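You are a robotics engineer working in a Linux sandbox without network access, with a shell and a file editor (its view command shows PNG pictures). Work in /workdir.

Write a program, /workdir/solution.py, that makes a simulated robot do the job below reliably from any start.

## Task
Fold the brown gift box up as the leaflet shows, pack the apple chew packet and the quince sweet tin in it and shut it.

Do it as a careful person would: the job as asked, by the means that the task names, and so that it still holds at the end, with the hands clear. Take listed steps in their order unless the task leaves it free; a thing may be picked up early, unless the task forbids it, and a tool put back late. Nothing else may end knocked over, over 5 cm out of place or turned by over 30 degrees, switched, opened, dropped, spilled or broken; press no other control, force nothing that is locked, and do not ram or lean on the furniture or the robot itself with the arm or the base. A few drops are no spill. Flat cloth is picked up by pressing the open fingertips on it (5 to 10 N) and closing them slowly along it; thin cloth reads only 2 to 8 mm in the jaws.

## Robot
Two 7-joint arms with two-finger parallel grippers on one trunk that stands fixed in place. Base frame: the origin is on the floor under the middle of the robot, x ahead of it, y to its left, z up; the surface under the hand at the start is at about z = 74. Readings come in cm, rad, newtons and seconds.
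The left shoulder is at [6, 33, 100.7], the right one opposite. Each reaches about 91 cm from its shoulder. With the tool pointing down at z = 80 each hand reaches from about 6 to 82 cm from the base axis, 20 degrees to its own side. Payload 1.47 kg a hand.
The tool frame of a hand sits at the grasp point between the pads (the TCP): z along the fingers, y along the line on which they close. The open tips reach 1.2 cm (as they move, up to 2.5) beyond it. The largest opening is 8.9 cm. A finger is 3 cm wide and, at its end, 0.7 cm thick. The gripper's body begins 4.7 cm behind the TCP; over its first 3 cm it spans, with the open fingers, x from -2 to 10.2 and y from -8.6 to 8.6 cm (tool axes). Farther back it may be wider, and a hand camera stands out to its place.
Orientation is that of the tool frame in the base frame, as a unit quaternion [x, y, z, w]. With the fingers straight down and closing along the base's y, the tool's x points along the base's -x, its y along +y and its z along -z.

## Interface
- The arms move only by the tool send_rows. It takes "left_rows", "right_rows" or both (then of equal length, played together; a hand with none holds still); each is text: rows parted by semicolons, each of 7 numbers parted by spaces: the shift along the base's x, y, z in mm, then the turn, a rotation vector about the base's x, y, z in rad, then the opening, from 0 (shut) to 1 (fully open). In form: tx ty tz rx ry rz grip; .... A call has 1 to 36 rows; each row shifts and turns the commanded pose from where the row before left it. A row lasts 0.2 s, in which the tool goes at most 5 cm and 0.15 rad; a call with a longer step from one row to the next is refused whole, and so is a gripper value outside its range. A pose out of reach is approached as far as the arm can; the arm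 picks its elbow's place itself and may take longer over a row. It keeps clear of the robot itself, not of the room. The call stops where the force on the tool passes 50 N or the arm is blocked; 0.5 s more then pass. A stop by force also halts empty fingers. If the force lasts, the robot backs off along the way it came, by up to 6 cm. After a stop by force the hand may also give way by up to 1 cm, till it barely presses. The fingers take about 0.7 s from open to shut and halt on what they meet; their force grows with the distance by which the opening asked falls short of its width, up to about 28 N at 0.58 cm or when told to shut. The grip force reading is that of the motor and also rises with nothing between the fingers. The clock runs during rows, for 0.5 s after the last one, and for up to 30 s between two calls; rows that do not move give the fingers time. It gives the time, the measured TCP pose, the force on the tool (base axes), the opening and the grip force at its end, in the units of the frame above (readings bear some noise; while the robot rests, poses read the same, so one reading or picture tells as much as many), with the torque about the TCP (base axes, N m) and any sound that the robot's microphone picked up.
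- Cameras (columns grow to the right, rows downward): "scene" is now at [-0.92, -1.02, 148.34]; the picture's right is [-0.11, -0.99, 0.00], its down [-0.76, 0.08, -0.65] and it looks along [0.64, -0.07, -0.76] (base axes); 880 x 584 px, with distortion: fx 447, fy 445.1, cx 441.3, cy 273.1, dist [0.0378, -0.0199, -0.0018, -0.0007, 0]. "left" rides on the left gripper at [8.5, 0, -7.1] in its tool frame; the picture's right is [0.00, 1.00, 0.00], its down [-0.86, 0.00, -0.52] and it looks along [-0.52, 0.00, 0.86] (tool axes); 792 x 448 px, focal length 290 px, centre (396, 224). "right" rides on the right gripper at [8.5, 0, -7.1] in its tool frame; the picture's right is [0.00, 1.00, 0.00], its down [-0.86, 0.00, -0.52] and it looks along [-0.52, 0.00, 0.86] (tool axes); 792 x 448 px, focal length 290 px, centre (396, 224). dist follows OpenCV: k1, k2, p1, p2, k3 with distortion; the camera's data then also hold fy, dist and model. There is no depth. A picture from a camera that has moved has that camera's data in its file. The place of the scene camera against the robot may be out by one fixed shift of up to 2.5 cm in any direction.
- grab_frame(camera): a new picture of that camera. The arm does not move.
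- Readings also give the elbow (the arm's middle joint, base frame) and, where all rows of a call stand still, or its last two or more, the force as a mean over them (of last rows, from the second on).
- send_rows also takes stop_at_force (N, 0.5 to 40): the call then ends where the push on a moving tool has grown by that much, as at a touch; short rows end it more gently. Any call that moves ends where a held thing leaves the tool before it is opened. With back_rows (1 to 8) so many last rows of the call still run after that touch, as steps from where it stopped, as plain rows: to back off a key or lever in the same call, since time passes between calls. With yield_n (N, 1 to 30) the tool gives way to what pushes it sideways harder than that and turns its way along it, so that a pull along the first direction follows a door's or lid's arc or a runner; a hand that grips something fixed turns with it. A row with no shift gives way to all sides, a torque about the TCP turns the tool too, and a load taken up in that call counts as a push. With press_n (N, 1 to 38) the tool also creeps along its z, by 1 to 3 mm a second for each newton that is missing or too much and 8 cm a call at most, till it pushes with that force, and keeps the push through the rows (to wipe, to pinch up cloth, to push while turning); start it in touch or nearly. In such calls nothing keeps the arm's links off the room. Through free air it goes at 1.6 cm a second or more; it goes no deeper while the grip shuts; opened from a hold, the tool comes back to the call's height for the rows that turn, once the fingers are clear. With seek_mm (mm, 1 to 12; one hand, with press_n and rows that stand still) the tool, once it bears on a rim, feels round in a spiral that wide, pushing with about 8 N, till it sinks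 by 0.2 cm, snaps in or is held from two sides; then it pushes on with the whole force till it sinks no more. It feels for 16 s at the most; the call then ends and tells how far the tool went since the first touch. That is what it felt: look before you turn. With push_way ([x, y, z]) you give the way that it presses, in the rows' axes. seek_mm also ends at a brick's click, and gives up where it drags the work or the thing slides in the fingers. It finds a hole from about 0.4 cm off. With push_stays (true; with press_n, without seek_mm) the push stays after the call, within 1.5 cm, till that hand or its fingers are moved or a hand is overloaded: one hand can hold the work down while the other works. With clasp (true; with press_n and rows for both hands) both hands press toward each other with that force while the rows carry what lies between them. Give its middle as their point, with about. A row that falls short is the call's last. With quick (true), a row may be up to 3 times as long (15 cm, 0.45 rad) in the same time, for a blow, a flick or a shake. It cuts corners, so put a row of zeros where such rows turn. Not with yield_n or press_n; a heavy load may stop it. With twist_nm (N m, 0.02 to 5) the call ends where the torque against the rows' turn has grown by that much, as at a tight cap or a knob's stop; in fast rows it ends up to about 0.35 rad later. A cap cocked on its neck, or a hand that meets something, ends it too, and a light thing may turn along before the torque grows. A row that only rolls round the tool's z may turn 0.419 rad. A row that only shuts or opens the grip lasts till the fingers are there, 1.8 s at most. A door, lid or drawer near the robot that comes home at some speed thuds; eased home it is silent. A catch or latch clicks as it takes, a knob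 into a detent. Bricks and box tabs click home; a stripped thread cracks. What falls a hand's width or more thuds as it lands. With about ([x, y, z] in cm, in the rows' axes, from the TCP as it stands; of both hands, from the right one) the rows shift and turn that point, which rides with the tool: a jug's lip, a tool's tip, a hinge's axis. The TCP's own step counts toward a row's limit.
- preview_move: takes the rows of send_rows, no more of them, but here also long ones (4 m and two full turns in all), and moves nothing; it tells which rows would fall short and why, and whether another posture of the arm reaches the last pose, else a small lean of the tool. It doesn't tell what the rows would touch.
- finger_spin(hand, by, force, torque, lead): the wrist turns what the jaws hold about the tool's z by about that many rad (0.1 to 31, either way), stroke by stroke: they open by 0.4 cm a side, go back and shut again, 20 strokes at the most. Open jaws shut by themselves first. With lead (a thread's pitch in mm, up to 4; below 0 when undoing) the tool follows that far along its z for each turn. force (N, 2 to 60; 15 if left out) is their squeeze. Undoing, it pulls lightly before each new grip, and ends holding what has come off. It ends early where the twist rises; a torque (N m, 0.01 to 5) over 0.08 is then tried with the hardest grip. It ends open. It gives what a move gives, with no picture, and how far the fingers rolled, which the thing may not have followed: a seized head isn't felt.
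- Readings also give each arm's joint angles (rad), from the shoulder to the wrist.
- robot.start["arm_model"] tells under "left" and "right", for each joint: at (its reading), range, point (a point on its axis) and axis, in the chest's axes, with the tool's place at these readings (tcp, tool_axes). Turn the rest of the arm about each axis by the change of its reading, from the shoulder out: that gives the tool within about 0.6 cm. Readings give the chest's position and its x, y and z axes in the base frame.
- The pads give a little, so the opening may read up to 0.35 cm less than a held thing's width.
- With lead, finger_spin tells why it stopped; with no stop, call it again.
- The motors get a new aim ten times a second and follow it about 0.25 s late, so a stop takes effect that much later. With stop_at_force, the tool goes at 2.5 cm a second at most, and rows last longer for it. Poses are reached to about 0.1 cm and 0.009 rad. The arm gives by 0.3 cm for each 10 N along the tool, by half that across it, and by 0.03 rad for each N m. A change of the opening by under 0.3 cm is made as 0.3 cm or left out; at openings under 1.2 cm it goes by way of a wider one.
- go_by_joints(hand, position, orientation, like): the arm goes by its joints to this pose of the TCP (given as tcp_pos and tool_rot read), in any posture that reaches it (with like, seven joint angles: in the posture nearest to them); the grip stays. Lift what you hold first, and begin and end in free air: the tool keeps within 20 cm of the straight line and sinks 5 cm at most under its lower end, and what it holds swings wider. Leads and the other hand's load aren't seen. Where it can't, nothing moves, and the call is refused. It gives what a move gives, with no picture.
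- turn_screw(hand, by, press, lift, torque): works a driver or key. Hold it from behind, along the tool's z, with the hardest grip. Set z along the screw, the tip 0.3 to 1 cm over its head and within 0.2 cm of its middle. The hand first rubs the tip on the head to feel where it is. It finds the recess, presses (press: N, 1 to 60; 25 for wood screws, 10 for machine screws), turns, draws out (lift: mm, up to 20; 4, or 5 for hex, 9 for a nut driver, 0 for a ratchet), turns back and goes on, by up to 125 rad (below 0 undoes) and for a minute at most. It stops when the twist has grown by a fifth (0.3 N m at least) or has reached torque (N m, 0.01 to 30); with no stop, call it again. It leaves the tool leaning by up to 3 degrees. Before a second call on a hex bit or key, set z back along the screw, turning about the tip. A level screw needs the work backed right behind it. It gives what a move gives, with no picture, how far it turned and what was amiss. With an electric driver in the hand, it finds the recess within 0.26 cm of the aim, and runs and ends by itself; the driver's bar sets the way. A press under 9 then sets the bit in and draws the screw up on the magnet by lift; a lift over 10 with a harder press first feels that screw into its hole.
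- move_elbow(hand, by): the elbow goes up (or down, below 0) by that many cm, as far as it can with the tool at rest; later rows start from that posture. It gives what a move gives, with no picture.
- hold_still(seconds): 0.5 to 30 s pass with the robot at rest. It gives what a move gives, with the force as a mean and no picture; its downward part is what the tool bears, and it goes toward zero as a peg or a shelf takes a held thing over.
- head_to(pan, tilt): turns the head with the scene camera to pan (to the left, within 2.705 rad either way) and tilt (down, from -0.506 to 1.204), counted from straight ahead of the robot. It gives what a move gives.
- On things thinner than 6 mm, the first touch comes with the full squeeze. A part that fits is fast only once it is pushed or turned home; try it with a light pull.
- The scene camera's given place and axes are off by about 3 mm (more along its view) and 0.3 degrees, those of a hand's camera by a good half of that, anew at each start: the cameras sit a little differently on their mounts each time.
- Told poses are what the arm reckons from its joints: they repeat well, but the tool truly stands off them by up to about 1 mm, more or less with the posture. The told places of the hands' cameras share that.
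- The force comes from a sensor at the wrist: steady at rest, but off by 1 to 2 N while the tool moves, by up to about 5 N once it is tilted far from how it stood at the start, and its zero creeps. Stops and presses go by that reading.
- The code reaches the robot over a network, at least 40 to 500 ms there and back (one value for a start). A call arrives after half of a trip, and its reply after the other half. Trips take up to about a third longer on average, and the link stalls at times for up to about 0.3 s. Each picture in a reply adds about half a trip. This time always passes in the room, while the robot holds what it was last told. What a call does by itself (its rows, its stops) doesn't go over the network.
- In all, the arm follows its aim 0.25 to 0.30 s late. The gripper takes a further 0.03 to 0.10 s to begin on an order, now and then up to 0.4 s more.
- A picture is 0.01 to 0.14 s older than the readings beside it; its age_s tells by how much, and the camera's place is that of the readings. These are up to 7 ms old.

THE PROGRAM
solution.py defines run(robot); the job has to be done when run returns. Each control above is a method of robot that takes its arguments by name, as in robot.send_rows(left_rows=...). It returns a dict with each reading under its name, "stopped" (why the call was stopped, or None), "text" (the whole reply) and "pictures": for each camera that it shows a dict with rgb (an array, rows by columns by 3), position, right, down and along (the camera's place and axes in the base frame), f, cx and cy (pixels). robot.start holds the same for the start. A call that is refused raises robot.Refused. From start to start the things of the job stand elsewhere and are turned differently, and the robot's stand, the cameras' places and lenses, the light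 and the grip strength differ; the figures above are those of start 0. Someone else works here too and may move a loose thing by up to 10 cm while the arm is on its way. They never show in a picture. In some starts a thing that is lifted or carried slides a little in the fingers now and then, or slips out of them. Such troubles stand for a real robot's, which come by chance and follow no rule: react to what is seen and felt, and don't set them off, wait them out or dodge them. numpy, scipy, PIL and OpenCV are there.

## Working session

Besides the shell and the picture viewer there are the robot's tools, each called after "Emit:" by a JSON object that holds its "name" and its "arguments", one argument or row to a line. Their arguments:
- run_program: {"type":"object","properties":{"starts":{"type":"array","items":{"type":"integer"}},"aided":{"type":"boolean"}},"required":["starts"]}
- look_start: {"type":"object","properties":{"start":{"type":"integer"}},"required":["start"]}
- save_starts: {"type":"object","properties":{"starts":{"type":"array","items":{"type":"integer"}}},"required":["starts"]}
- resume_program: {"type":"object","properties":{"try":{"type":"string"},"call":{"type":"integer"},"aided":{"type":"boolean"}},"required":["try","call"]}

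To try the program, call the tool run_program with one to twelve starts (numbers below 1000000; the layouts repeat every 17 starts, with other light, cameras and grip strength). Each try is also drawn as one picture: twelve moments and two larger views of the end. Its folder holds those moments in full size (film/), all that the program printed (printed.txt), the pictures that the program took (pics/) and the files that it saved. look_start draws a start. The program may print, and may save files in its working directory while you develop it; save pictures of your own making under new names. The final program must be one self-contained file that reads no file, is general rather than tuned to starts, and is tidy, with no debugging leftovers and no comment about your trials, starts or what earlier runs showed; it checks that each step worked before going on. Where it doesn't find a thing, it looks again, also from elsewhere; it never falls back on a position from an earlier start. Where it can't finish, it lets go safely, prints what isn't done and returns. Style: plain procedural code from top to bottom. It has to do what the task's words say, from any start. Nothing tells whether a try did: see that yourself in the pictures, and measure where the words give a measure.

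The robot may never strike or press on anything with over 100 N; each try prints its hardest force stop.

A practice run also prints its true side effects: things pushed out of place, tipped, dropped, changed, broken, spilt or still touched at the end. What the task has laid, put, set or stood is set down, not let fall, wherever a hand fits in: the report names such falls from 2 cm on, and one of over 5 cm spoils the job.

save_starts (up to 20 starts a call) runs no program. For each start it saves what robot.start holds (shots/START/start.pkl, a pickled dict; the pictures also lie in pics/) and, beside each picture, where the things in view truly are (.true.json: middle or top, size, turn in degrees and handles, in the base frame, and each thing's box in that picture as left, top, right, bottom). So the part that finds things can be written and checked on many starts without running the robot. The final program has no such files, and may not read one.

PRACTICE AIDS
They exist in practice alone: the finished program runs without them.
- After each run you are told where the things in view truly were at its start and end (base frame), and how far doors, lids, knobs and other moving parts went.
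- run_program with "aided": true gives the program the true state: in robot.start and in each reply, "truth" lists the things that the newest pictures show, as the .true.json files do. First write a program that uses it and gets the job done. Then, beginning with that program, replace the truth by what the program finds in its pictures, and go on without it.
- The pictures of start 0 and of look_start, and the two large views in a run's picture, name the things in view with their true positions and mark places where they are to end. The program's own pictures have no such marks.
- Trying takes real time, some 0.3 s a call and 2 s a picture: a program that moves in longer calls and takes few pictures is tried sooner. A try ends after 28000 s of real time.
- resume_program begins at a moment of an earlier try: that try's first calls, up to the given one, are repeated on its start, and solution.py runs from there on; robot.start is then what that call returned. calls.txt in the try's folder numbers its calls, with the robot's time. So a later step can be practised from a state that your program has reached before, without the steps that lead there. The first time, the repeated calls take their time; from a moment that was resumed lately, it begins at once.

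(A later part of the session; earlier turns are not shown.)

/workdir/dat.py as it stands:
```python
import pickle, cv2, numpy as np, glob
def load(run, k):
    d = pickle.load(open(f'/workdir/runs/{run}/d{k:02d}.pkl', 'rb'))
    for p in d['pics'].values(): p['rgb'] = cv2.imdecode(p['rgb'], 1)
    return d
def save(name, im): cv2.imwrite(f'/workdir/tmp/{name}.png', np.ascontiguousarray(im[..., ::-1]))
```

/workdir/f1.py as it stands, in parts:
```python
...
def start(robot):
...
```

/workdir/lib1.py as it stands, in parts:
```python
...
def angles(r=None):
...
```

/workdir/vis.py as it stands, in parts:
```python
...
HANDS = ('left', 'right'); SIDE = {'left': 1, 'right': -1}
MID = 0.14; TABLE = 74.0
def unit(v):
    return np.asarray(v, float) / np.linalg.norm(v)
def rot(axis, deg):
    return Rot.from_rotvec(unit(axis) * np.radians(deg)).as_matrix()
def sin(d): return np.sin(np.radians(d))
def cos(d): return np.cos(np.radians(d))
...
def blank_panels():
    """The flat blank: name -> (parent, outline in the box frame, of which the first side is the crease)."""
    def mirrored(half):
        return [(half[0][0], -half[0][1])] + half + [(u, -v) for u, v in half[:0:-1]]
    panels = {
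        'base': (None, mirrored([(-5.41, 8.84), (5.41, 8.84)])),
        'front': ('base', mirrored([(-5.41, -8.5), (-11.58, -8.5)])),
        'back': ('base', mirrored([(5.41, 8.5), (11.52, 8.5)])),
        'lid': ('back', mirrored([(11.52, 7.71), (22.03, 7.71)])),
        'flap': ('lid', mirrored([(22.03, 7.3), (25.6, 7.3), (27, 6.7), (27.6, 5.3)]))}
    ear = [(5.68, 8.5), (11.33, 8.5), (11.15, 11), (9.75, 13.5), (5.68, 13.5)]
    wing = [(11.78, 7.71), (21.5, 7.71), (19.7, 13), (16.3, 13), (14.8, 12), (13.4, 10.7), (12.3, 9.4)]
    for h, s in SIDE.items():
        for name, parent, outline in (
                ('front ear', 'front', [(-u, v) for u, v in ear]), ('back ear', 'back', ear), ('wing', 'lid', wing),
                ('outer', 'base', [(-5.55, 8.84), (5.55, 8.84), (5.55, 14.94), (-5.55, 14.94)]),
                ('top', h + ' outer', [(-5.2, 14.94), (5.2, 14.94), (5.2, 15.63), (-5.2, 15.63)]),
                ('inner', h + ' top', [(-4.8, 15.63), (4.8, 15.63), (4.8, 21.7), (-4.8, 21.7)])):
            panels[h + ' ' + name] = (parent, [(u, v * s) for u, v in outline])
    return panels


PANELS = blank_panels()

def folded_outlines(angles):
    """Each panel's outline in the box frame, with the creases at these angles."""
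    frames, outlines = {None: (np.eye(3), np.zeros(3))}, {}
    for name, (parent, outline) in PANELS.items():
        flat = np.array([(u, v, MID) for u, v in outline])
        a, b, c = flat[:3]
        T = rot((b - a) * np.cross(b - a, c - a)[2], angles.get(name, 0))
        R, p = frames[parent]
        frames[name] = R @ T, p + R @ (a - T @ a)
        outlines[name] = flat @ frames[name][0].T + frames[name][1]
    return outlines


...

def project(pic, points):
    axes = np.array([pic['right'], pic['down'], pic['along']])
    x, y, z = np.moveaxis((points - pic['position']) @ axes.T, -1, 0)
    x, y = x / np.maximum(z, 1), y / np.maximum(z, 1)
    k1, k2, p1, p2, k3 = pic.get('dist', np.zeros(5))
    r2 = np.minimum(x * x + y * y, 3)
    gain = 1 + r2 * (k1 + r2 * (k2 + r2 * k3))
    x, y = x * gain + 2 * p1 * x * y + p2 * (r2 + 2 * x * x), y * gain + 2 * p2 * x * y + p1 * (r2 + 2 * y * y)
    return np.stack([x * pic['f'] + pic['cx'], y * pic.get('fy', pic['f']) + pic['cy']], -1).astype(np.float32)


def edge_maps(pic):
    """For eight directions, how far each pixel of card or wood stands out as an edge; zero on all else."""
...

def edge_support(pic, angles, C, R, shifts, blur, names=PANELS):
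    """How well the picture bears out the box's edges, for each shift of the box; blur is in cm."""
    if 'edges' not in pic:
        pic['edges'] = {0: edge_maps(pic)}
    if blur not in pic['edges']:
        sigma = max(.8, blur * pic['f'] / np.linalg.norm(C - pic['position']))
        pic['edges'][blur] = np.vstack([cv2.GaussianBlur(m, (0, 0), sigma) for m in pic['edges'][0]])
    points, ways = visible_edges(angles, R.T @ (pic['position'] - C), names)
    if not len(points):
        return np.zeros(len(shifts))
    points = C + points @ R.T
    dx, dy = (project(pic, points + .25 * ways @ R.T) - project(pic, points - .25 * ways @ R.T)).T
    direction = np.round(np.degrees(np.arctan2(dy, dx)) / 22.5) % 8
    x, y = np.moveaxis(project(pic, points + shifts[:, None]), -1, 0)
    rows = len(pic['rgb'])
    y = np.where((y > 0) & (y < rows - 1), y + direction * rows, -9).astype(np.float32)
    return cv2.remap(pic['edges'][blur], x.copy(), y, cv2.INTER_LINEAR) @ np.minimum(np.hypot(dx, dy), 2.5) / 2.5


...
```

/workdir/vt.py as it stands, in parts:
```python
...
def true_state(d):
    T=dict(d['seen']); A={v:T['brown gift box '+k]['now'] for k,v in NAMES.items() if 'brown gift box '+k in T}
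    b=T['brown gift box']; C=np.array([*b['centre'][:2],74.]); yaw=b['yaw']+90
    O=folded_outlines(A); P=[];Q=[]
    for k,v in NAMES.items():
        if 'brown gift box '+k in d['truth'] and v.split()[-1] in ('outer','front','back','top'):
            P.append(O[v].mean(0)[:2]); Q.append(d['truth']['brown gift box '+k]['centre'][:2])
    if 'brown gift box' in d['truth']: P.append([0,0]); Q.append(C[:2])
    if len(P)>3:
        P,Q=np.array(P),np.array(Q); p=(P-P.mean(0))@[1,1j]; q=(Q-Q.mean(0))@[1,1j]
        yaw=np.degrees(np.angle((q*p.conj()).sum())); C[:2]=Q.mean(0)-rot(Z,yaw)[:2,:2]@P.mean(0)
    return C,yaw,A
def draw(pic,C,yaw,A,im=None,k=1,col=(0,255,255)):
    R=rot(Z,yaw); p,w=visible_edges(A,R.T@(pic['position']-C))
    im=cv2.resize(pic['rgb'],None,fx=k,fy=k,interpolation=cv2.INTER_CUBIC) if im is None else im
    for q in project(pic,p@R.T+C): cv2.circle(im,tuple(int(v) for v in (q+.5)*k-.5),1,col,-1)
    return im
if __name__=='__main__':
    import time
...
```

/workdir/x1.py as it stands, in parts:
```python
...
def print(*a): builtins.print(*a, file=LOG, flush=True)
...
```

```bash
cd /workdir && python3 - <<'E'
s=open('vis.py').read()
a=s.index("def folded_outlines("); b=s.index("def project(")
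s=s[:a]+'''def folded_panels(angles):
    """Each panel's outline and the normal of its inner face (box frame), with the creases at these angles."""
    frames, panels = {None: (np.eye(3), np.zeros(3))}, {}
    for name, (parent, outline) in PANELS.items():
        flat = np.array([(u, v, MID) for u, v in outline])
        a, b, c = flat[:3]
        T = rot((b - a) * np.cross(b - a, c - a)[2], angles.get(name, 0))
        R, p = frames[parent]
        R, p = frames[name] = R @ T, p + R @ (a - T @ a)
        panels[name] = flat @ R.T + p, R[:, 2]
    return panels


def visible_edges(angles, eye, names):
    """Points on those edges of the named panels that this eye sees, and the edges' directions (box frame)."""
    panels = folded_panels(angles)
    points, ways, lifts = [], [], []
    for name in names:
        corners, normal = panels[name]
        creases = [panels[n][0][:2] for n, (parent, _) in PANELS.items() if parent == name]
        for i, (a, b) in enumerate(zip(corners, np.roll(corners, -1, 0))):
            way, lift = unit(b - a), MID * np.sign((eye - a) @ normal)
            if any(np.linalg.norm(np.cross([a - c, b - c], unit(d - c))) < .05 for c, d in creases):
                continue
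            if i == 0:
                if abs(angles.get(name, 0)) < 20:
                    continue
                lift *= normal + panels[PANELS[name][0]][1] * sin(angles[name])
            else:
                across = np.cross(way, normal)
                lift *= normal * ((across @ (eye - a)) * (across @ (corners.mean(0) - a)) > 0)
            n = int(np.ceil(np.linalg.norm(b - a) / .5))
            points += [a + (b - a) * (k + .5) / n for k in range(n)]
            ways += [way] * n
            lifts += [lift] * n
    points, ways, lifts = np.reshape([points, ways, lifts], (3, -1, 3))
    rays = (eye - points) / np.linalg.norm(eye - points, axis=1, keepdims=True)
    seen = np.ones(len(points), bool)
    for corners, _ in panels.values():
        sides = np.roll(corners, -1, 0) - corners
        normal = unit(np.cross(sides[0], sides[1]))
        t = (corners[0] - points) @ normal / (rays @ normal + 1e-9)
        inside = np.cross(sides, (points + t[:, None] * rays)[:, None] - corners) @ normal > 0
        seen &= ~(inside.all(1) & (t > .3))
    return (points + lifts)[seen], ways[seen]


'''+s[b:]
a=s.index("def edge_support(")
s=s[:a]+'''def edge_support(pic, points, ways, shifts, blur):
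    """How well the picture bears out these edges (base frame), for each shift of them; blur is in cm."""
    if not len(points):
        return np.zeros(len(shifts))
    if 'edges' not in pic:
        pic['edges'] = {0: edge_maps(pic)}
    if blur not in pic['edges']:
        sigma = max(.8, blur * pic['f'] / np.linalg.norm(points.mean(0) - pic['position']))
        pic['edges'][blur] = np.vstack([cv2.GaussianBlur(m, (0, 0), sigma) for m in pic['edges'][0]])
    dx, dy = (project(pic, points + .25 * ways) - project(pic, points - .25 * ways)).T
    direction = np.round(np.degrees(np.arctan2(dy, dx)) / 22.5) % 8
    x, y = np.moveaxis(project(pic, points + shifts[:, None]), -1, 0)
    rows = len(pic['rgb'])
    y = np.where((y > 0) & (y < rows - 1), y + direction * rows, -9).astype(np.float32)
    return cv2.remap(pic['edges'][blur], x.copy(), y, cv2.INTER_LINEAR) @ np.minimum(np.hypot(dx, dy), 2.5) / 2.5


def lineage(name):
    return [name] + lineage(PANELS[name][0]) if name else []


def fit_box(pic, angles, C, R, span, turn, axes=(X, Y)):
    """The box's pose within span (cm, along the axes) and turn (degrees) of this one, and its support."""
    steady = [name for name in PANELS if all(angles.get(n, 0) in (0, 90) for n in lineage(name))]
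    for step in (.6, .2, .06):
        points, ways = visible_edges(angles, R.T @ (pic['position'] - C), steady)
        ticks = [np.arange(-round(span / step), round(span / step) + 1) * step] * 2
        ticks += [np.arange(-3, 4) * step * 2] * (len(axes) - 2)
        shifts = np.stack(np.meshgrid(*ticks), -1).reshape(-1, len(axes)) @ np.array(axes)
        turns = [rot(Z, a * step * 3) @ R for a in range(-round(turn / step / 3), round(turn / step / 3) + 1)]
        support = np.array([edge_support(pic, C + points @ T.T, ways @ T.T, shifts, step / 2) for T in turns])
        i, j = np.unravel_index(support.argmax(), support.shape)
        C, R, span, turn = C + shifts[j], turns[i], 1.4 * step, 4 * step
    return C, R, support.max()


def fit_crease(pic, angles, C, R, name, trials):
    """The support for each of these angles of one crease."""
    moving = [n for n in PANELS if name in lineage(n)]
    support = []
    for a in trials:
        points, ways = visible_edges({**angles, name: a}, R.T @ (pic['position'] - C), moving)
        support.append(edge_support(pic, C + points @ R.T, ways @ R.T, np.zeros((1, 3)), .2)[0])
    return np.array(support)
'''
open('vis.py','w').write(s)
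s=open('vt.py').read()
s=s.replace("O=folded_outlines(A)","O={k:v[0] for k,v in folded_panels(A).items()}").replace("R.T@(pic['position']-C))","R.T@(pic['position']-C),PANELS)")
s=s[:s.index("if __name__")]+'''
def yawof(R): return np.degrees(np.arctan2(R[1,0],R[0,0]))
def belief(A):
    B={}
    closed=max(A.get('left top',0),A.get('right top',0))>70
    for k,v in A.items():
        if abs(v)<3: v=0
        elif k.split()[-1] in('outer','top','inner') or closed and k in('front',) or closed and 'ear' in k: v=90
        elif v in(0,90): v+=.01
        B[k]=v
    for h in HANDS:
        if B.get(h+' top')==90: B[h+' inner']=B[h+' outer']=90
    return B
def calibrated(run):
    d=load(run,1); C,y,A=true_state(d); R=rot(Z,y); p=d['pics']['scene']
    c,r,q=fit_box(p,{},C,R,3.2,2,(p['right'],p['down'],p['along'])); T=R@r.T
    def fix(p):
        p['position']=C+T@(p['position']-c)
        for n in ('right','down','along'): p[n]=T@p[n]
        return p
    return fix,c-C
'''
open('vt.py','w').write(s)
E
cat > vt2.py <<'E'
from vt import *
import time,sys
np.set_printoptions(precision=2,suppress=True,linewidth=200)
def job(run):
    fix,sh=calibrated(run); line=f'{run} {sh}\n'
    for k in (2,4,5,6,7,8,9,10,11,12,13,14,15,16,17,18,19,20,22,23,24,27,28,29,30):
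        d=load(run,k); C0,y0,A=true_state(d); p=fix(d['pics']['scene'])
        c1,r1,q=fit_box(p,belief(A),C0+[.9,-.7,0],rot(Z,y0+2),11,15)
        line+=f"{k}:{(c1-C0)[0]:.1f},{(c1-C0)[1]:.1f},{yawof(r1)-y0:.1f} q{q:.0f}  "
    return line.replace('0.','.')
if __name__=='__main__':
    from multiprocessing import Pool
    for o in Pool(2).map(job,sys.argv[1:]): print(o)
E
time OMP_NUM_THREADS=1 python3 vt2.py 027_start2 027_start7 027_start9 027_start14
```

```text
027_start2 [ .6 -1.6  .1]
2:-.2,-.0,.6 q56  4:-.2,-.0,.0 q60  5:-.1,-.0,-.2 q39  6:-.2,-.0,.0 q21  7:-.2,-.0,.4 q18  8:-.1,-.0,.2 q17  9:-.0,.0,.0 q15  10:-.0,-.1,.2 q25  11:-.2,-.1,-.2 q15  12:-.2,.0,.2 q22  13:.0,-.0,-.2 q24  14:-.7,.0,-1.4 q19  15:-.6,-.0,-.6 q23  16:-.5,-.0,-.6 q22  17:-.7,.2,-.2 q22  18:7.4,-.1,-.0 q20  19:1.9,.4,.1 q25  20:11.2,.4,-.5 q25  22:4.5,.1,1.4 q28  23:-.5,.0,-1.2 q31  24:1.8,.6,.4 q26  27:-.5,.0,-1.2 q31  28:-.4,.0,-.6 q31  29:-.6,.0,-.5 q31  30:-.4,.2,-.6 q34  
027_start7 [-2.12 -.2   .26]
2:-.0,.1,-.0 q71  4:-.0,.0,-.2 q66  5:.2,.1,-.4 q37  6:.2,.1,.0 q24  7:.2,.1,-.2 q20  8:.2,.1,.2 q19  9:.1,.1,.0 q18  10:.2,.0,-.2 q26  11:-8.8,-8.0,.6 q17  12:.0,.1,.2 q25  13:.2,.1,.2 q24  14:-.3,.2,-.9 q23  15:-.2,-.1,-1.0 q26  16:-.1,-.0,-.3 q25  17:-.2,.2,-.2 q24  18:11.2,.3,-.3 q20  19:11.2,.6,.1 q28  20:11.2,.6,.2 q26  22:4.7,.2,.4 q28  23:-.1,.0,-.8 q31  24:11.0,.4,-1.1 q26  27:.0,.1,-.8 q30  28:.2,.1,-.4 q32  29:.2,.1,-.2 q31  30:-.2,.2,.4 q35  
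027_start9 [-.63 -1.34  .18]
2:-.1,-.0,.4 q72  4:-.2,-.1,.4 q71  5:.0,-.0,.0 q42  6:-.0,-.0,.2 q23  7:-.2,-.0,.2 q20  8:-.1,-.0,.0 q17  9:.0,-.0,-.2 q18  10:-.0,-.1,.2 q26  11:-8.2,-3.2,4.2 q16  12:-.1,-.0,.0 q24  13:.0,-.1,.1 q24  14:-.6,-.0,.1 q19  15:-.3,-.1,.0 q25  16:-.3,-.1,-.4 q26  17:-.4,.0,.3 q23  18:-.4,.1,.6 q22  19:11.2,.3,-3.3 q26  20:11.0,.4,-.8 q27  22:-.1,-.0,.0 q33  23:-.4,-.0,-.6 q32  24:-.5,-.0,-.4 q32  27:-.6,-.0,-.8 q31  28:-.6,-.0,-.6 q30  29:-.4,.0,.1 q31  30:-.4,-.1,-.3 q36  
027_start14 [2.18 1.72 .18]
2:-.2,-.0,.0 q92  4:-.2,-.1,.0 q89  5:-.2,.0,-.6 q46  6:-.2,-.0,-.4 q24  7:-.4,-.0,.2 q25  8:-.2,-.0,.0 q21  9:-.1,-.0,-.0 q20  10:-.0,-.1,-.2 q31  11:-.2,-.2,-.8 q23  12:-.2,-.1,-.2 q31  13:-.1,-.0,-.2 q30  14:-.6,-.0,-1.2 q24  15:-.4,-.2,-.2 q26  16:-.5,-.2,.2 q30  17:-.4,-.0,.4 q24  18:-.3,-.0,-.2 q25  19:-.6,-.1,.0 q37  20:-.6,-.1,.0 q37  22:-.4,-.2,.2 q35  23:-.3,-.1,-.2 q36  24:-.5,-.2,-.4 q37  27:-.3,-.1,.2 q35  28:-.4,-.1,.2 q37  29:-.4,-.1,.1 q37  30:-.2,-.2,-.3 q39  
real	0m58.625s
user	1m42.785s
sys	0m2.:00s
```

```bash
cd /workdir && python3 - <<'E'
from vt import *
ims=[]
fix,_=calibrated('027_start14')
for k in (12,19,30):
    d=load('027_start14',k); C,y,A=true_state(d); p=fix(d['pics']['scene'])
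    a=draw(p,C,y,belief(A),k=5)[170*5:315*5,385*5:495*5]
    M=edge_maps(p); e=cv2.resize(np.clip(M.max(0)*600,0,255).astype(np.uint8),None,fx=5,fy=5,interpolation=cv2.INTER_CUBIC); e=draw(p,C,y,belief(A),im=np.dstack([e]*3),k=5,col=(255,0,0))[170*5:315*5,385*5:495*5]
    ims.append(np.vstack([a[200:],e[200:]]))
save('a',np.hstack(ims))
E
```

```text
(no output)
```

View /workdir/tmp/a.png

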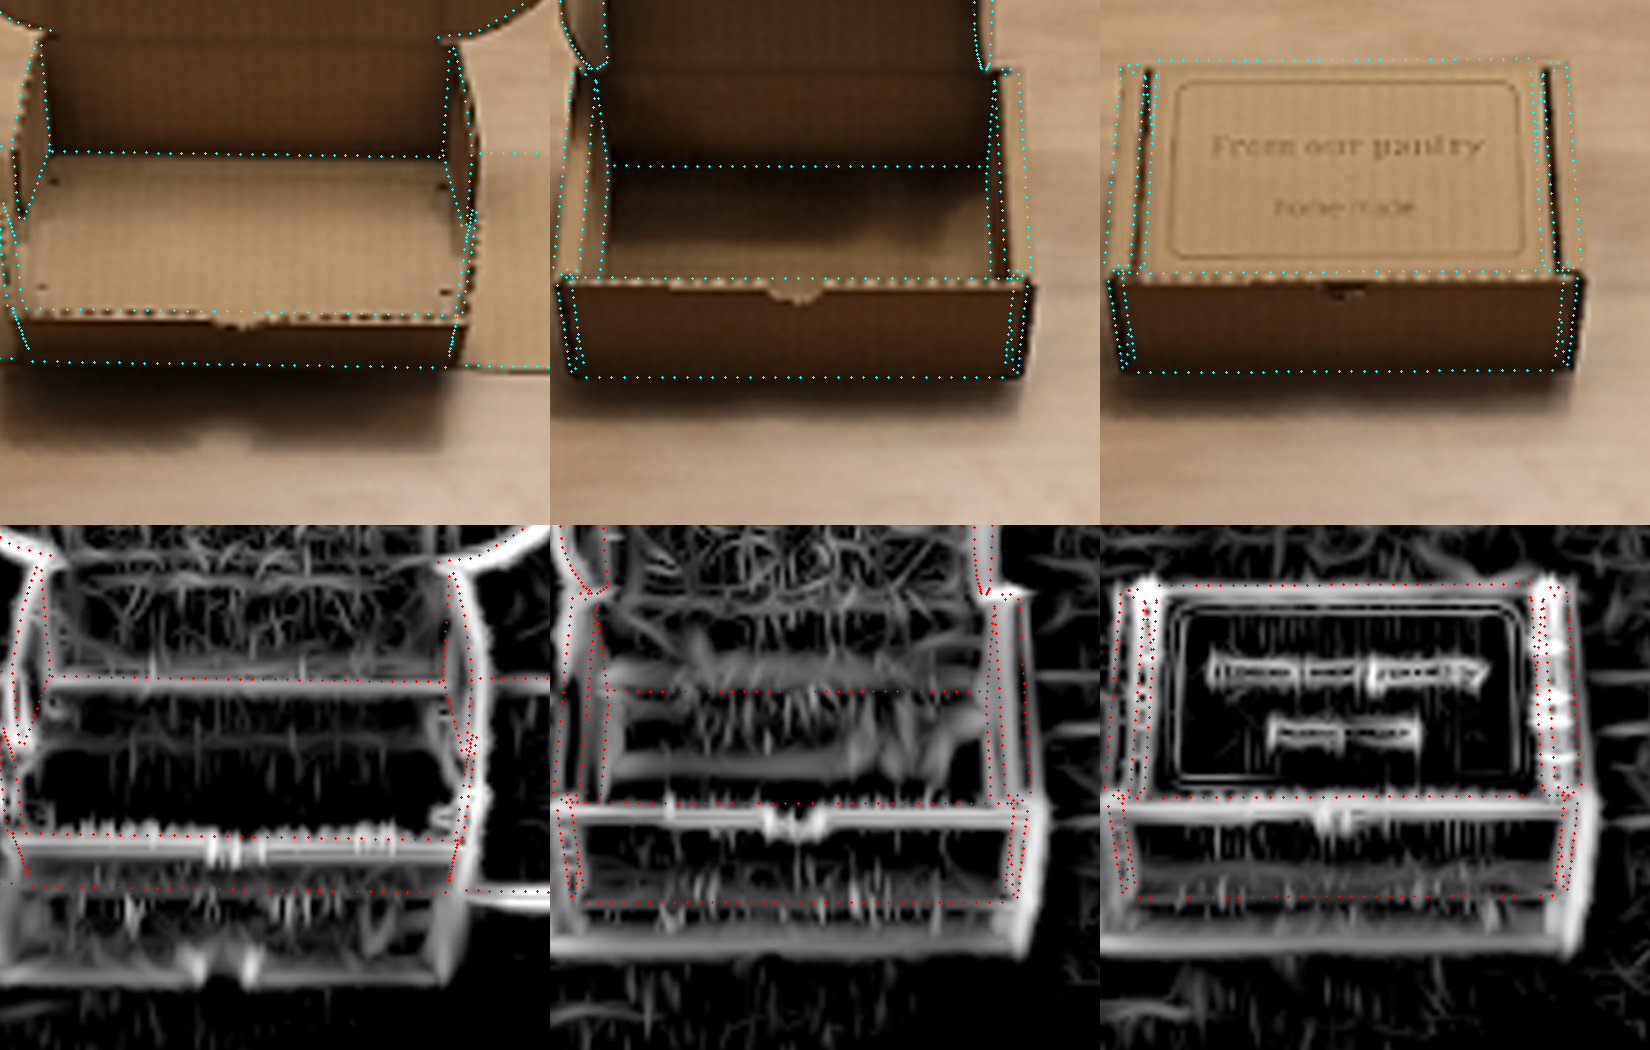

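```bash
cd /workdir && python3 - <<'E'
s=open('vis.py').read()
a=s.index("            way, lift = unit"); b=s.index("            n = int(np.ceil(np.linalg.norm(b - a) / .5))")
s=s[:a]+'''            if any(np.linalg.norm(np.cross([a - c, b - c], unit(d - c))) < .05 for c, d in creases):
                continue
            if i == 0 and abs(angles.get(name, 0)) < 20:
                continue
            way, lift = unit(b - a), MID * np.sign((eye - a) @ normal) * normal
'''+s[b:]
s=s.replace("(pic['position'] - C), steady)","(pic['position'] - C), PANELS if step > .5 else steady)")
s=s.replace("(-11.58, -8.5)","(-11.45, -8.5)")
open('vis.py','w').write(s)
E
cat > vt2.py <<'E'
from vt import *
import time,sys
np.set_printoptions(precision=2,suppress=True,linewidth=200)
SC={5:['front'],7:['front','back'],8:['front','back'],9:['front','back'],10:['back','front','right front ear','right back ear','left front ear','left back ear'],12:['back','front','left front ear','left back ear'],15:['right wing','right inner'],16:['right wing'],17:['left wing','left inner'],18:['left wing','flap'],19:['lid','flap'],29:['lid'],30:['lid']}
def job(run):
    fix,sh=calibrated(run); line=f'{run} {sh}\n'; l2=''
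    for k in (2,4,5,6,7,8,9,10,11,12,13,14,15,16,17,18,19,22,23,27,29,30):
        d=load(run,k); C0,y0,A=true_state(d); p=fix(d['pics']['scene']); Bf=belief(A)
        G={n:v if v in(0,90) or n=='back' and v>87 else v+3 for n,v in Bf.items()}
        c1,r1,q=fit_box(p,G,C0+[.9,-.7,0],rot(Z,y0+2),11,15)
        line+=f"{k}:{(c1-C0)[0]:.1f},{(c1-C0)[1]:.1f},{yawof(r1)-y0:.1f} q{q:.0f} "
        for n in SC.get(k,()):
            tr=np.arange(-40 if n=='lid' else -10,131,2.); s=fit_crease(p,G,c1,r1,n,tr); b=tr[s.argmax()]; G[n]=b
            l2+=f"{k}{''.join(w[0] for w in n.split())}:{b-A.get(n,0):.0f}({s.max():.0f}/{s[abs(tr-b)>25].max():.0f}) "
    return line.replace('0.','.')+'\n'+l2
if __name__=='__main__':
    from multiprocessing import Pool
    for o in Pool(2).map(job,sys.argv[1:]): print(o)
E
time OMP_NUM_THREADS=1 python3 vt2.py 027_start2 027_start7 027_start9 027_start14
```

```text
027_start2 [ .39 -1.66  .24]
2:-.2,.0,.2 q55 4:-.2,.0,.0 q60 5:-.1,-.0,-.2 q38 6:-.2,.0,.2 q21 7:-.1,.0,.2 q18 8:-.0,-.0,.2 q17 9:-.0,.1,.2 q15 10:.0,-.0,.4 q25 11:-.1,-.0,.0 q15 12:-.1,.1,.4 q23 13:.0,.0,.2 q24 14:-.3,.1,-.8 q19 15:-.3,-.0,-.6 q24 16:-.2,-.0,-.4 q25 17:-.2,.3,1.2 q23 18:-.1,.2,.4 q23 19:-.2,.2,-.4 q31 22:.1,.2,.6 q31 23:-.2,.1,-1.2 q30 27:-.0,.1,-.4 q30 29:-.0,.1,-.2 q31 30:.0,.3,.0 q36 
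5f:-2(12/4) 7f:-2(21/8) 7b:3(23/16) 8f:-0(18/9) 8b:0(33/15) 9f:-0(22/9) 9b:-3(56/20) 10b:1(70/29) 10f:-1(24/11) 10rfe:1(6/2) 10rbe:-2(7/3) 10lfe:2(6/2) 10lbe:0(10/4) 12b:1(66/23) 12f:-2(19/11) 12lfe:1(2/2) 12lbe:-3(8/3) 15rw:-7(10/3) 15ri:-8(7/5) 16rw:-1(11/5) 17lw:-11(10/3) 17li:3(6/3) 18lw:-4(10/5) 18f:-4(20/9) 19l:1(33/18) 19f:-4(22/12) 29l:-3(39/15) 30l:-35(26/21) 
027_start7 [-2.31 -.14  .42]
2:.0,-.0,.2 q71 4:-.0,-.0,.2 q65 5:.2,.0,-.2 q37 6:.2,.0,.2 q24 7:.2,.0,.0 q20 8:.1,.0,.4 q19 9:.1,.1,.2 q17 10:.2,-.0,.0 q26 11:.0,.0,-.4 q17 12:.0,.0,.6 q25 13:.1,-.0,.4 q25 14:.1,.0,.0 q23 15:.0,-.2,-1.0 q28 16:.1,-.2,-.8 q27 17:.0,.2,.1 q24 18:.0,.2,.4 q23 19:.0,.0,.2 q32 22:.3,-.0,.0 q30 23:.2,-.0,-.4 q29 27:.2,.0,-.0 q30 29:.3,.0,-.2 q32 30:.0,.2,.6 q38 
5f:-2(15/6) 7f:-2(20/5) 7b:0(26/15) 8f:-1(19/9) 8b:1(32/15) 9f:2(23/10) 9b:-4(55/18) 10b:1(65/22) 10f:0(23/13) 10rfe:-5(6/2) 10rbe:-3(7/4) 10lfe:0(6/2) 10lbe:1(9/3) 12b:0(58/20) 12f:-1(18/11) 12lfe:-14(3/2) 12lbe:-3(8/3) 15rw:-5(9/3) 15ri:4(7/5) 16rw:-4(9/3) 17lw:-6(11/2) 17li:1(5/3) 18lw:-4(9/5) 18f:-6(18/9) 19l:-1(31/16) 19f:-4(14/9) 29l:-3(36/14) 30l:-37(25/20) 
027_start9 [-.85 -1.28  .37]
2:-.1,-.1,.4 q71 4:-.1,-.1,.4 q71 5:.0,-.1,.0 q42 6:-.0,-.1,.2 q23 7:-.1,-.1,.2 q20 8:-.0,-.1,.2 q17 9:.1,-.0,-.2 q17 10:-.0,-.2,.2 q25 11:-.0,-.2,.2 q17 12:-.0,-.1,.0 q24 13:-.0,-.2,.6 q25 14:-.2,-.1,1.2 q20 15:-.1,-.2,-.6 q27 16:-.0,-.2,-.4 q28 17:-.1,.0,.6 q24 18:-.2,.1,.3 q24 19:-.2,-.1,1.0 q33 22:.1,-.2,.4 q32 23:-.1,-.2,.0 q31 27:-.2,-.1,.2 q29 29:-.0,-.0,1.2 q31 30:-.1,-.3,-.2 q37 
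5f:-2(12/5) 7f:-2(19/8) 7b:1(24/15) 8f:-0(19/11) 8b:-1(32/14) 9f:-0(23/11) 9b:-7(49/13) 10b:0(58/22) 10f:-0(24/14) 10rfe:-0(6/2) 10rbe:-3(7/4) 10lfe:2(6/2) 10lbe:-2(9/3) 12b:2(55/17) 12f:-1(20/12) 12lfe:-2(3/2) 12lbe:-4(7/4) 15rw:-3(9/4) 15ri:-5(6/5) 16rw:-3(10/4) 17lw:-6(11/3) 17li:-2(5/4) 18lw:-4(8/5) 18f:-4(15/9) 19l:0(31/17) 19f:-4(18/10) 29l:-1(37/14) 30l:-35(24/21) 
027_start14 [1.94 1.72 .3 ]
2:-.2,-.0,.2 q91 4:-.1,-.1,.2 q88 5:.0,-.0,-.2 q46 6:-.1,.0,-.2 q24 7:-.2,-.0,.4 q25 8:-.2,-.0,.6 q21 9:.0,.0,.1 q20 10:.1,-.1,.0 q31 11:-.2,-.2,-.6 q23 12:-.0,-.1,.0 q31 13:.0,-.0,-.0 q29 14:-.0,-.0,.0 q26 15:-.0,-.3,.0 q28 16:-.1,-.4,.4 q32 17:-.0,.0,.0 q25 18:-.0,.0,-.0 q27 19:-.1,-.1,.2 q37 22:-.0,-.2,.2 q35 23:-.0,-.2,.0 q36 27:-.0,-.2,.2 q35 29:-.0,-.2,.3 q37 30:-.0,-.4,-.2 q41 
5f:-2(11/4) 7f:0(22/11) 7b:2(27/15) 8f:2(17/14) 8b:1(36/13) 9f:-0(21/13) 9b:-4(59/22) 10b:1(63/23) 10f:-1(23/20) 10rfe:-2(7/2) 10rbe:-4(8/4) 10lfe:4(5/3) 10lbe:-1(9/4) 12b:0(58/19) 12f:1(19/18) 12lfe:-9(3/1) 12lbe:-2(7/4) 15rw:-1(10/4) 15ri:4(7/4) 16rw:-6(8/5) 17lw:-4(11/4) 17li:0(5/4) 18lw:-2(10/6) 18f:-4(19/9) 19l:-3(41/17) 19f:2(19/12) 29l:-2(33/14) 30l:-35(27/23) 
real	1m17.937s
user	2m20.247s
sys	0m9.169s
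```

```bash
cd /workdir
python3 - <<'E'
from dat import *
ims=[]
for run in ('027_start2','027_start9'):
  for k,h in ((20,'right'),(21,'right'),(22,'right'),(23,'right'),(25,'left'),(26,'left'),(27,'left'),(28,'left')):
    im=cv2.resize(load(run,k)['pics'][h]['rgb'],None,fx=.48,fy=.48,interpolation=cv2.INTER_AREA); cv2.putText(im,str(k),(4,16),0,.6,(255,0,0),2); ims.append(im)
save('a',np.vstack([np.hstack(ims[i:i+4]) for i in range(0,16,4)]))
E
```

```text
(no output)
```

View /workdir/tmp/a.png

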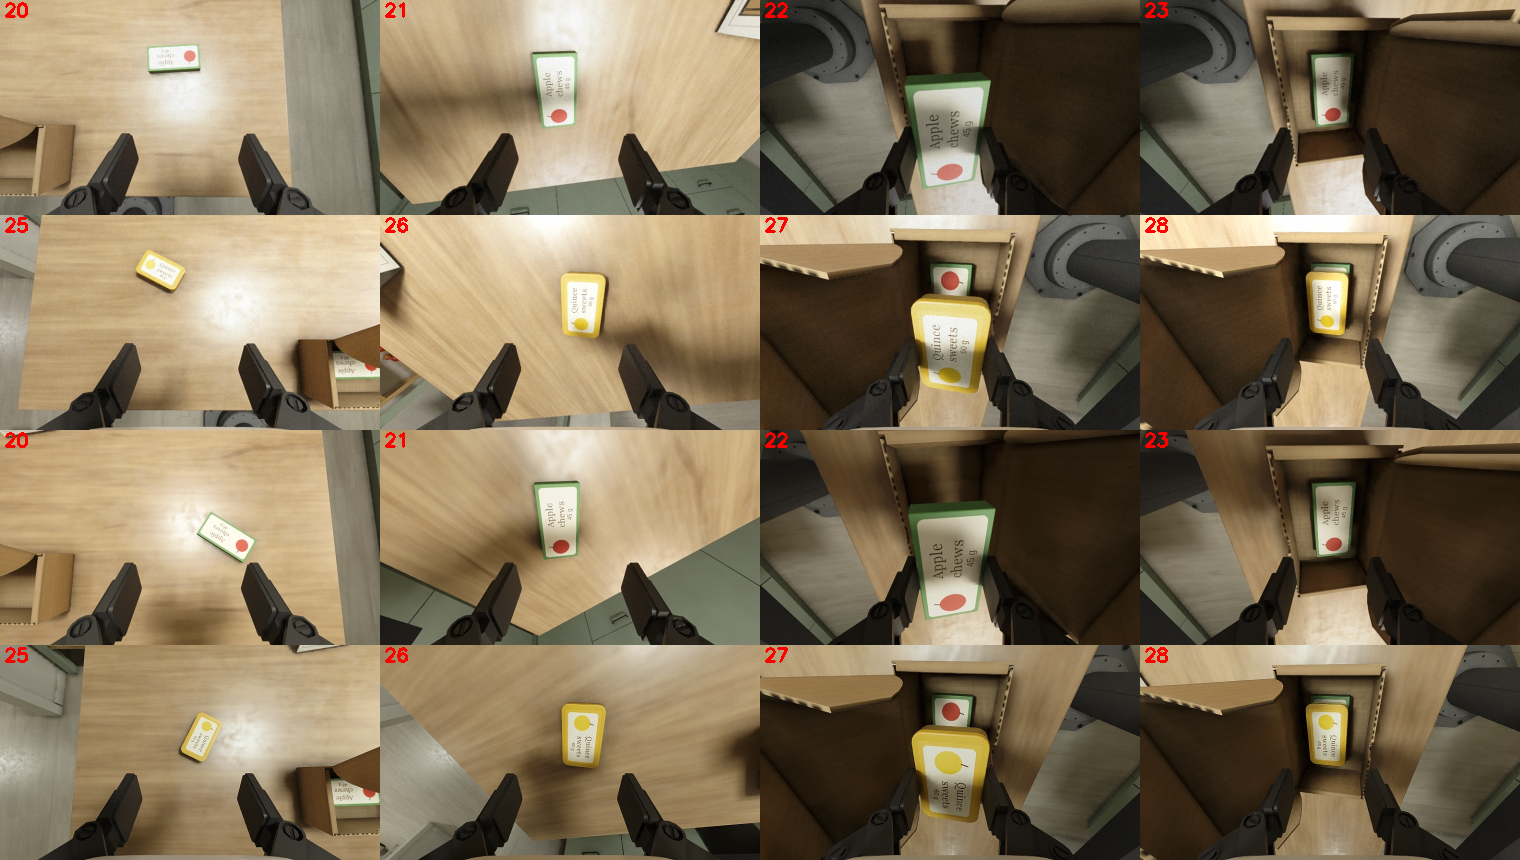

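```bash
cd /workdir && cat >> vis.py <<'E'


def overhead(pic, z):
    """The picture's log colours on the level plane at height z: rows along x, columns along y, 1 mm apart."""
    x, y = np.meshgrid(GRID_X, GRID_Y, indexing='ij')
    pixels = project(pic, np.dstack([x, y, np.full_like(x, z)]))
    log = cv2.GaussianBlur(np.log(pic['rgb'].astype(np.float32) + 10), (0, 0), .7)
    return cv2.remap(log, pixels, None, cv2.INTER_LINEAR, borderValue=(np.nan,) * 3)


def table_edge(pics):
    """The x at which the grey floor gives way to the wood."""
    planes = [overhead(pic, TABLE)[:, abs(GRID_Y) < 45] for pic in pics]
    warmth = np.hstack([2 * plane[..., 0] - plane[..., 2] for plane in planes])
    rise = np.nan_to_num(np.clip(warmth[6:] - warmth[:-6], -.3, .3)).mean(1)
    rise = cv2.GaussianBlur(rise, (1, 0), 0, sigmaY=2).ravel()
    return GRID_X[3 + rise[GRID_X[3:-3] < 56].argmax()]


def find_item(pic, name, floor):
    """The middle and the heading of this item if it lies at this height, from the label in its coloured border."""
    item = ITEMS[name]
    plane = np.nan_to_num(overhead(pic, floor + ITEM_HEIGHT))
    tint = plane @ item['tint']
    for least in item['least']:
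        coloured = np.uint8(tint > least)
        blobs = cv2.findContours(cv2.dilate(coloured, np.ones((5, 5))), cv2.RETR_EXTERNAL, cv2.CHAIN_APPROX_SIMPLE)[0]
        for hull in map(cv2.convexHull, blobs):
            if not 4000 < cv2.contourArea(hull) < 13000:
                continue
            inside = cv2.erode(cv2.fillConvexPoly(np.zeros_like(coloured), hull, 1), np.ones((7, 7)))
            label = cv2.morphologyEx(inside & (1 - coloured), cv2.MORPH_OPEN, np.ones((3, 3)))
            for outline in cv2.findContours(label, cv2.RETR_EXTERNAL, cv2.CHAIN_APPROX_SIMPLE)[0]:
                corners = cv2.boxPoints(cv2.minAreaRect(outline))[:, ::-1] / 10 + [GRID_X[0], GRID_Y[0]]
                short, long = sorted(np.diff(corners[:3], axis=0), key=np.linalg.norm)
                size = np.linalg.norm([long, short], axis=1)
                if np.abs(size / item['label'] - 1).max() < .14:
                    DBG.append((least, size))
                    return np.array([*corners.mean(0), floor]), np.degrees(np.arctan2(long[1], long[0]))
    return None

DBG=[]
GRID_X, GRID_Y = np.arange(30, 95, .1), np.arange(-60, 60, .1)
ITEM_HEIGHT = 1.8
ITEMS = {
    'apple chew packet': {'width': 5.4, 'label': (10, 4.4), 'tint': (-1.3, 1.8, -.5), 'least': (.3, .2, .45, .12)},
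    'quince sweet tin': {'width': 5.6, 'label': (7.6, 4.1), 'tint': (-.5, 1.5, -1), 'least': (.6, .45, .8, .33)}}
E
cat > vt3.py <<'E'
from vt import *
import vis,sys,warnings
np.set_printoptions(precision=2,suppress=True,linewidth=200)
def job(run):
    d=load(run,1); out=f"{run} edge {table_edge([d['pics'][h] for h in HANDS]):.2f}\n"
    for k,h,n,z in ((1,'right',0,0),(1,'left',1,0),(20,'right',0,0),(21,'right',0,0),(23,'right',0,.28),(25,'left',1,0),(26,'left',1,0),(28,'left',1,2.08),(20,'right',1,0),(26,'left',0,0)):
        d=load(run,k); name=list(ITEMS)[n]; f=find_item(d['pics'][h],name,74+z); t=d['seen'][name]
        if f is None: out+=f'{k}{name[0]}:none  '; continue
        out+=f"{k}{name[0]}:{(f[0]-t['centre'])[:2]} {(f[1]-t['yaw']+90)%180-90:.0f} {vis.DBG[-1][0]} {vis.DBG[-1][1].round(1)}  "
    return out
if __name__=='__main__':
    from multiprocessing import Pool
    for o in Pool(2).map(job,sys.argv[1:]): print(o)
E
time OMP_NUM_THREADS=1 python3 vt3.py 027_start2 027_start7 027_start9 027_start14
```

```text
027_start2 edge 45.10
1a:[-0.   -0.18] -0 0.3 [10.6  4.9]  1q:[ -1.01 -67.13] 31 0.45 [8.1 4.7]  20a:[-0.02  0.12] -0 0.2 [10.4  4.7]  21a:[-0.17 -0.26] -0 0.3 [10.6  4.8]  23a:[-0.1 -0.3] -1 0.3 [10.4  4.8]  25q:[ 0.2 -0.1] 1 0.45 [8.2 4.6]  26q:[ 0.05 -0.38] 0 0.45 [7.9 4.4]  28q:none  20q:none  26a:none  
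027_start7 edge 40.10
1a:[-0.13  0.29] 0 0.3 [10.3  4.8]  1q:[-0.19 -0.1 ] 0 0.6 [7.8 4.1]  20a:[-0.03  0.15] 0 0.3 [10.4  4.9]  21a:[-0.02  0.09] -0 0.3 [10.3  4.7]  23a:[-0.1   0.05] -1 0.3 [10.3  4.6]  25q:[-0.06 -0.16] 1 0.45 [7.8 4.1]  26q:[-0.29 -0.  ] 0 0.6 [7.7 4.1]  28q:[-0.3  -0.15] 0 0.6 [7.7 4.2]  20q:none  26a:none  
027_start9 edge 40.00
1a:[ 0.01 -0.54] 0 0.3 [10.5  4.8]  1q:[-0.  -0.1] -1 0.6 [7.7 4. ]  20a:[-0.12 -0.12] 1 0.3 [10.6  4.9]  21a:[-0.14 -0.34] 1 0.3 [10.7  4.8]  23a:[ 0.16 -0.27] -0 0.3 [10.7  4.9]  25q:[ 0.01 -0.18] -1 0.45 [7.6 4. ]  26q:[ 0.04 -0.07] -1 0.6 [7.6 3.9]  28q:[-0.03 -0.11] 0 0.6 [7.6 4. ]  20q:none  26a:none  
027_start14 edge 40.10
1a:[-0.17 -0.02] 0 0.3 [10.5  4.9]  1q:[-0.14  0.25] -1 0.6 [7.9 4.3]  20a:[-0.06 -0.08] -0 0.3 [10.4  4.8]  21a:[ 0.11 -0.3 ] -0 0.3 [10.5  4.7]  23a:[ 0.18 -0.34] -0 0.3 [10.3  4.7]  25q:[-0.03  0.19] -0 0.45 [7.8 4.1]  26q:[-0.01 -0.  ] -0 0.6 [7.8 4.1]  28q:[-1.86 -4.5 ] -0 0.33 [7.1 3.6]  20q:none  26a:none  
real	0m2.477s
user	0m3.668s
sys	0m0.689s
```

```bash
cd /workdir && cat > vt4.py <<'E'
from vt import *
np.set_printoptions(precision=2,suppress=True,linewidth=200)
for run in ('027_start2','027_start7','027_start9','027_start14'):
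  line=run[4:]+' '
  for k,h,n,z in ((1,'right',0,0),(23,'right',0,.28),(1,'left',1,0),(26,'left',1,0),(28,'left',1,2.08)):
    d=load(run,k); name=list(ITEMS)[n]; t=d['seen'][name]; pl=overhead(d['pics'][h],75.8+z)
    x,y=np.meshgrid(GRID_X-t['centre'][0],GRID_Y-t['centre'][1],indexing='ij'); a=abs(x*cos(t['yaw'])+y*sin(t['yaw'])); b=abs(y*cos(t['yaw'])-x*sin(t['yaw']))
    L,W=((5.5,2.7),(4.8,2.8))[n]; e=np.maximum(a-L,b-W); f=np.dstack([pl[...,0]-pl[...,1],pl[...,1]-pl[...,2]])
    ring=f[(e<.2)&(e>-.8)]; ring=ring[np.isfinite(ring[:,0])]
    if not len(ring): continue
    key=ring[:,1] if n else -ring[:,0]
    line+=f"| {k}{name[0]} {np.median(ring[key>np.quantile(key,.6)],0)} lab {np.nanmedian(f[e<-1],0)} bg {np.nanmedian(f[(e>1)&(e<3)],0)}"
  print(line.replace('0.','.'))
E
python3 vt4.py
```

```text
start2 | 1a [-.15  .28] lab [.   .01] bg [.09 .17]| 23a [-.22  .45] lab [.05 .15] bg [.22 .36]| 1q [.11 .62] lab [.   .03] bg [.14 .27]| 26q [.15 .75] lab [.01 .05] bg [.13 .26]| 28q [.23 1.07] lab [.03 .11] bg [.22 .37]
start7 | 1a [-.15  .3 ] lab [.02 .03] bg [.13 .17]| 23a [-.2   .43] lab [.07 .1 ] bg [.26 .33]| 1q [.17 .99] lab [.03 .08] bg [.18 .26]| 26q [.17 .98] lab [.03 .08] bg [.18 .25]| 28q [.23 1.07] lab [.04 .1 ] bg [.25 .35]
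start9 | 1a [-.18  .4 ] lab [.01 .06] bg [.12 .24]| 23a [-.22  .48] lab [.06 .16] bg [.24 .38]| 1q [.15 1.03] lab [.02 .11] bg [.16 .31]| 26q [.17 1.13] lab [.03 .13] bg [.16 .33]| 28q [.22 1.11] lab [.03 .15] bg [.25 .39]
start14 | 1a [-.11  .3 ] lab [.04 .04] bg [.11 .12]| 23a [-.18  .44] lab [.08 .12] bg [.26 .34]| 1q [.16 .89] lab [.01 .07] bg [.18 .27]| 26q [.17 .96] lab [.01 .06] bg [.18 .26]| 28q [.16 .26] lab [.15 .24] bg [.16 .24]
```

```bash
cd /workdir && python3 - <<'E'
s=open('vis.py').read()
s=s.replace("""    plane = np.nan_to_num(overhead(pic, floor + ITEM_HEIGHT))
    tint = plane @ item['tint']
""","""    red, green, blue = np.moveaxis(np.nan_to_num(overhead(pic, floor + ITEM_HEIGHT)), -1, 0)
    tint = green - red if item['border'] == 'green' else (green - blue - .6 * (red - green)) * (red > green)
""")
s=s[:s.index("ITEMS = {")]+'''ITEMS = {
    'apple chew packet': {'width': 5.4, 'label': (10.4, 4.7), 'border': 'green', 'least': (.06, .02, .12, -.02)},
    'quince sweet tin': {'width': 5.6, 'label': (7.8, 4.1), 'border': 'yellow', 'least': (.47, .37, .62, .3)}}
'''
open('vis.py','w').write(s)
E
OMP_NUM_THREADS=1 python3 vt3.py 027_start2 027_start7 027_start9 027_start14
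python3 - <<'E'
from vt import *
import vis,json
# all layouts: start pictures
for k in range(17):
    s=pickle.load(open(f'shots/{k}/start.pkl','rb')); out=f'{k} '
    for c in ('left','right','scene'):
        t=json.load(open(f'shots/{k}/pics/000_{c}.true.json')); t=t.get('things',t) if isinstance(t,dict) else t; T={a['name']:a for a in t}
        for n in ITEMS:
            f=find_item(s['pictures'][c],n,74)
            if f is not None: out+=f" {c[0]}{n[0]} "+(f"{np.linalg.norm((f[0]-T[n]['centre'])[:2]):.1f}" if n in T else f'FALSE{f}')
            elif n in T: out+=f' {c[0]}{n[0]} -'
    print(out,end=' |')
E
```

```text
027_start2 edge 45.10
1a:[-0.01 -0.2 ] -0 0.06 [10.3  4.6]  1q:[ 0.39 -0.  ] 0 0.47 [8.2 4.5]  20a:[-0.02  0.12] -0 0.06 [10.2  4.6]  21a:[-0.2  -0.22] -0 0.06 [10.3  4.6]  23a:[-0.06 -0.26] 0 0.06 [10.3  4.7]  25q:[ 0.25 -0.04] 1 0.37 [7.9 4.3]  26q:[-0.1  -0.67] 0 0.47 [8.6 4.6]  28q:[ 0.05 -0.3 ] 0 0.37 [7.6 3.9]  20q:none  26a:none  
027_start7 edge 40.10
1a:[-0.15  0.28] 0 0.06 [10.1  4.5]  1q:[-0.19 -0.1 ] 0 0.47 [7.7 4. ]  20a:[-0.05  0.13] -0 0.06 [10.1  4.6]  21a:[-0.03  0.11] -0 0.06 [10.1  4.6]  23a:[-0.07  0.09] -0 0.06 [10.2  4.6]  25q:[-0.01 -0.17] -0 0.47 [7.8 4.2]  26q:[-0.28  0.  ] 0 0.47 [7.7 4. ]  28q:[-0.25 -0.1 ] 0 0.47 [7.6 3.9]  20q:none  26a:none  
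027_start9 edge 40.00
1a:[ 0.01 -0.54] 0 0.06 [10.3  4.6]  1q:[ 0.  -0.1] -1 0.47 [7.6 3.9]  20a:[-0.14 -0.14] 1 0.06 [10.4  4.6]  21a:[-0.15 -0.33] 0 0.06 [10.6  4.8]  23a:[ 0.17 -0.26] -0 0.06 [10.6  4.8]  25q:[ 0.01 -0.18] -1 0.47 [7.7 4.1]  26q:[ 0.07 -0.06] -1 0.47 [7.5 3.9]  28q:[ 0.05 -0.15] -1 0.47 [7.5 3.9]  20q:none  26a:none  
027_start14 edge 40.10
1a:[-0.15 -0.05] -0 0.06 [10.2  4.6]  1q:[-0.16  0.26] 0 0.47 [7.7 4.1]  20a:[-0.07 -0.06] -0 0.06 [10.2  4.6]  21a:[ 0.11 -0.25] -0 0.06 [10.3  4.6]  23a:[ 0.2 -0.3] -1 0.06 [10.2  4.6]  25q:[-0.06  0.18] 0 0.47 [7.8 4.1]  26q:[-0.03  0.01] 0 0.47 [7.8 4.1]  28q:none  20q:none  26a:none  
0  la - lq - ra 1.6 rq 2.0 sa - sq 1.4 |1  la 0.5 lq 0.2 ra 0.2 rq 0.2 sa 3.3 sq 2.0 |2  la - lq - ra 0.9 rq - sa 2.5 sq 1.5 |3  la 1.9 lq 0.3 ra - rq 1.1 sa - sq 2.1 |4  la 0.7 lq 0.1 ra - rq - sa - sq 2.8 |5  la - lq 0.2 ra 0.1 rq - sa 2.3 sq - |6  la - lq - ra 1.7 rq - sa - sq 2.2 |7  la - lq 0.2 ra 1.9 rq 0.3 sa 3.6 sq 1.7 |8  la - lq 0.3 ra - rq - sa 3.0 sq 2.4 |9  la 1.1 lq 0.3 ra 0.4 rq 1.0 sa 2.0 sq 1.2 |10  la 0.6 lq - ra - rq - sa - sq 0.1 |11  la - lq 0.5 ra 0.3 rq - sa 2.2 sq 1.8 |12  la 0.5 lq 0.1 ra 0.2 rq - sa 2.9 sq 3.3 |13  la - lq 0.2 ra - rq 0.2 sa - sq 1.6 |14  la - lq - ra 0.2 rq 0.7 sa 2.6 sq 3.2 |15  la 0.7 lq 0.3 ra 0.4 rq 0.7 sa 2.4 sq 1.4 |16  la 2.2 lq - ra - rq - sa 2.1 sq 2.6 |
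```

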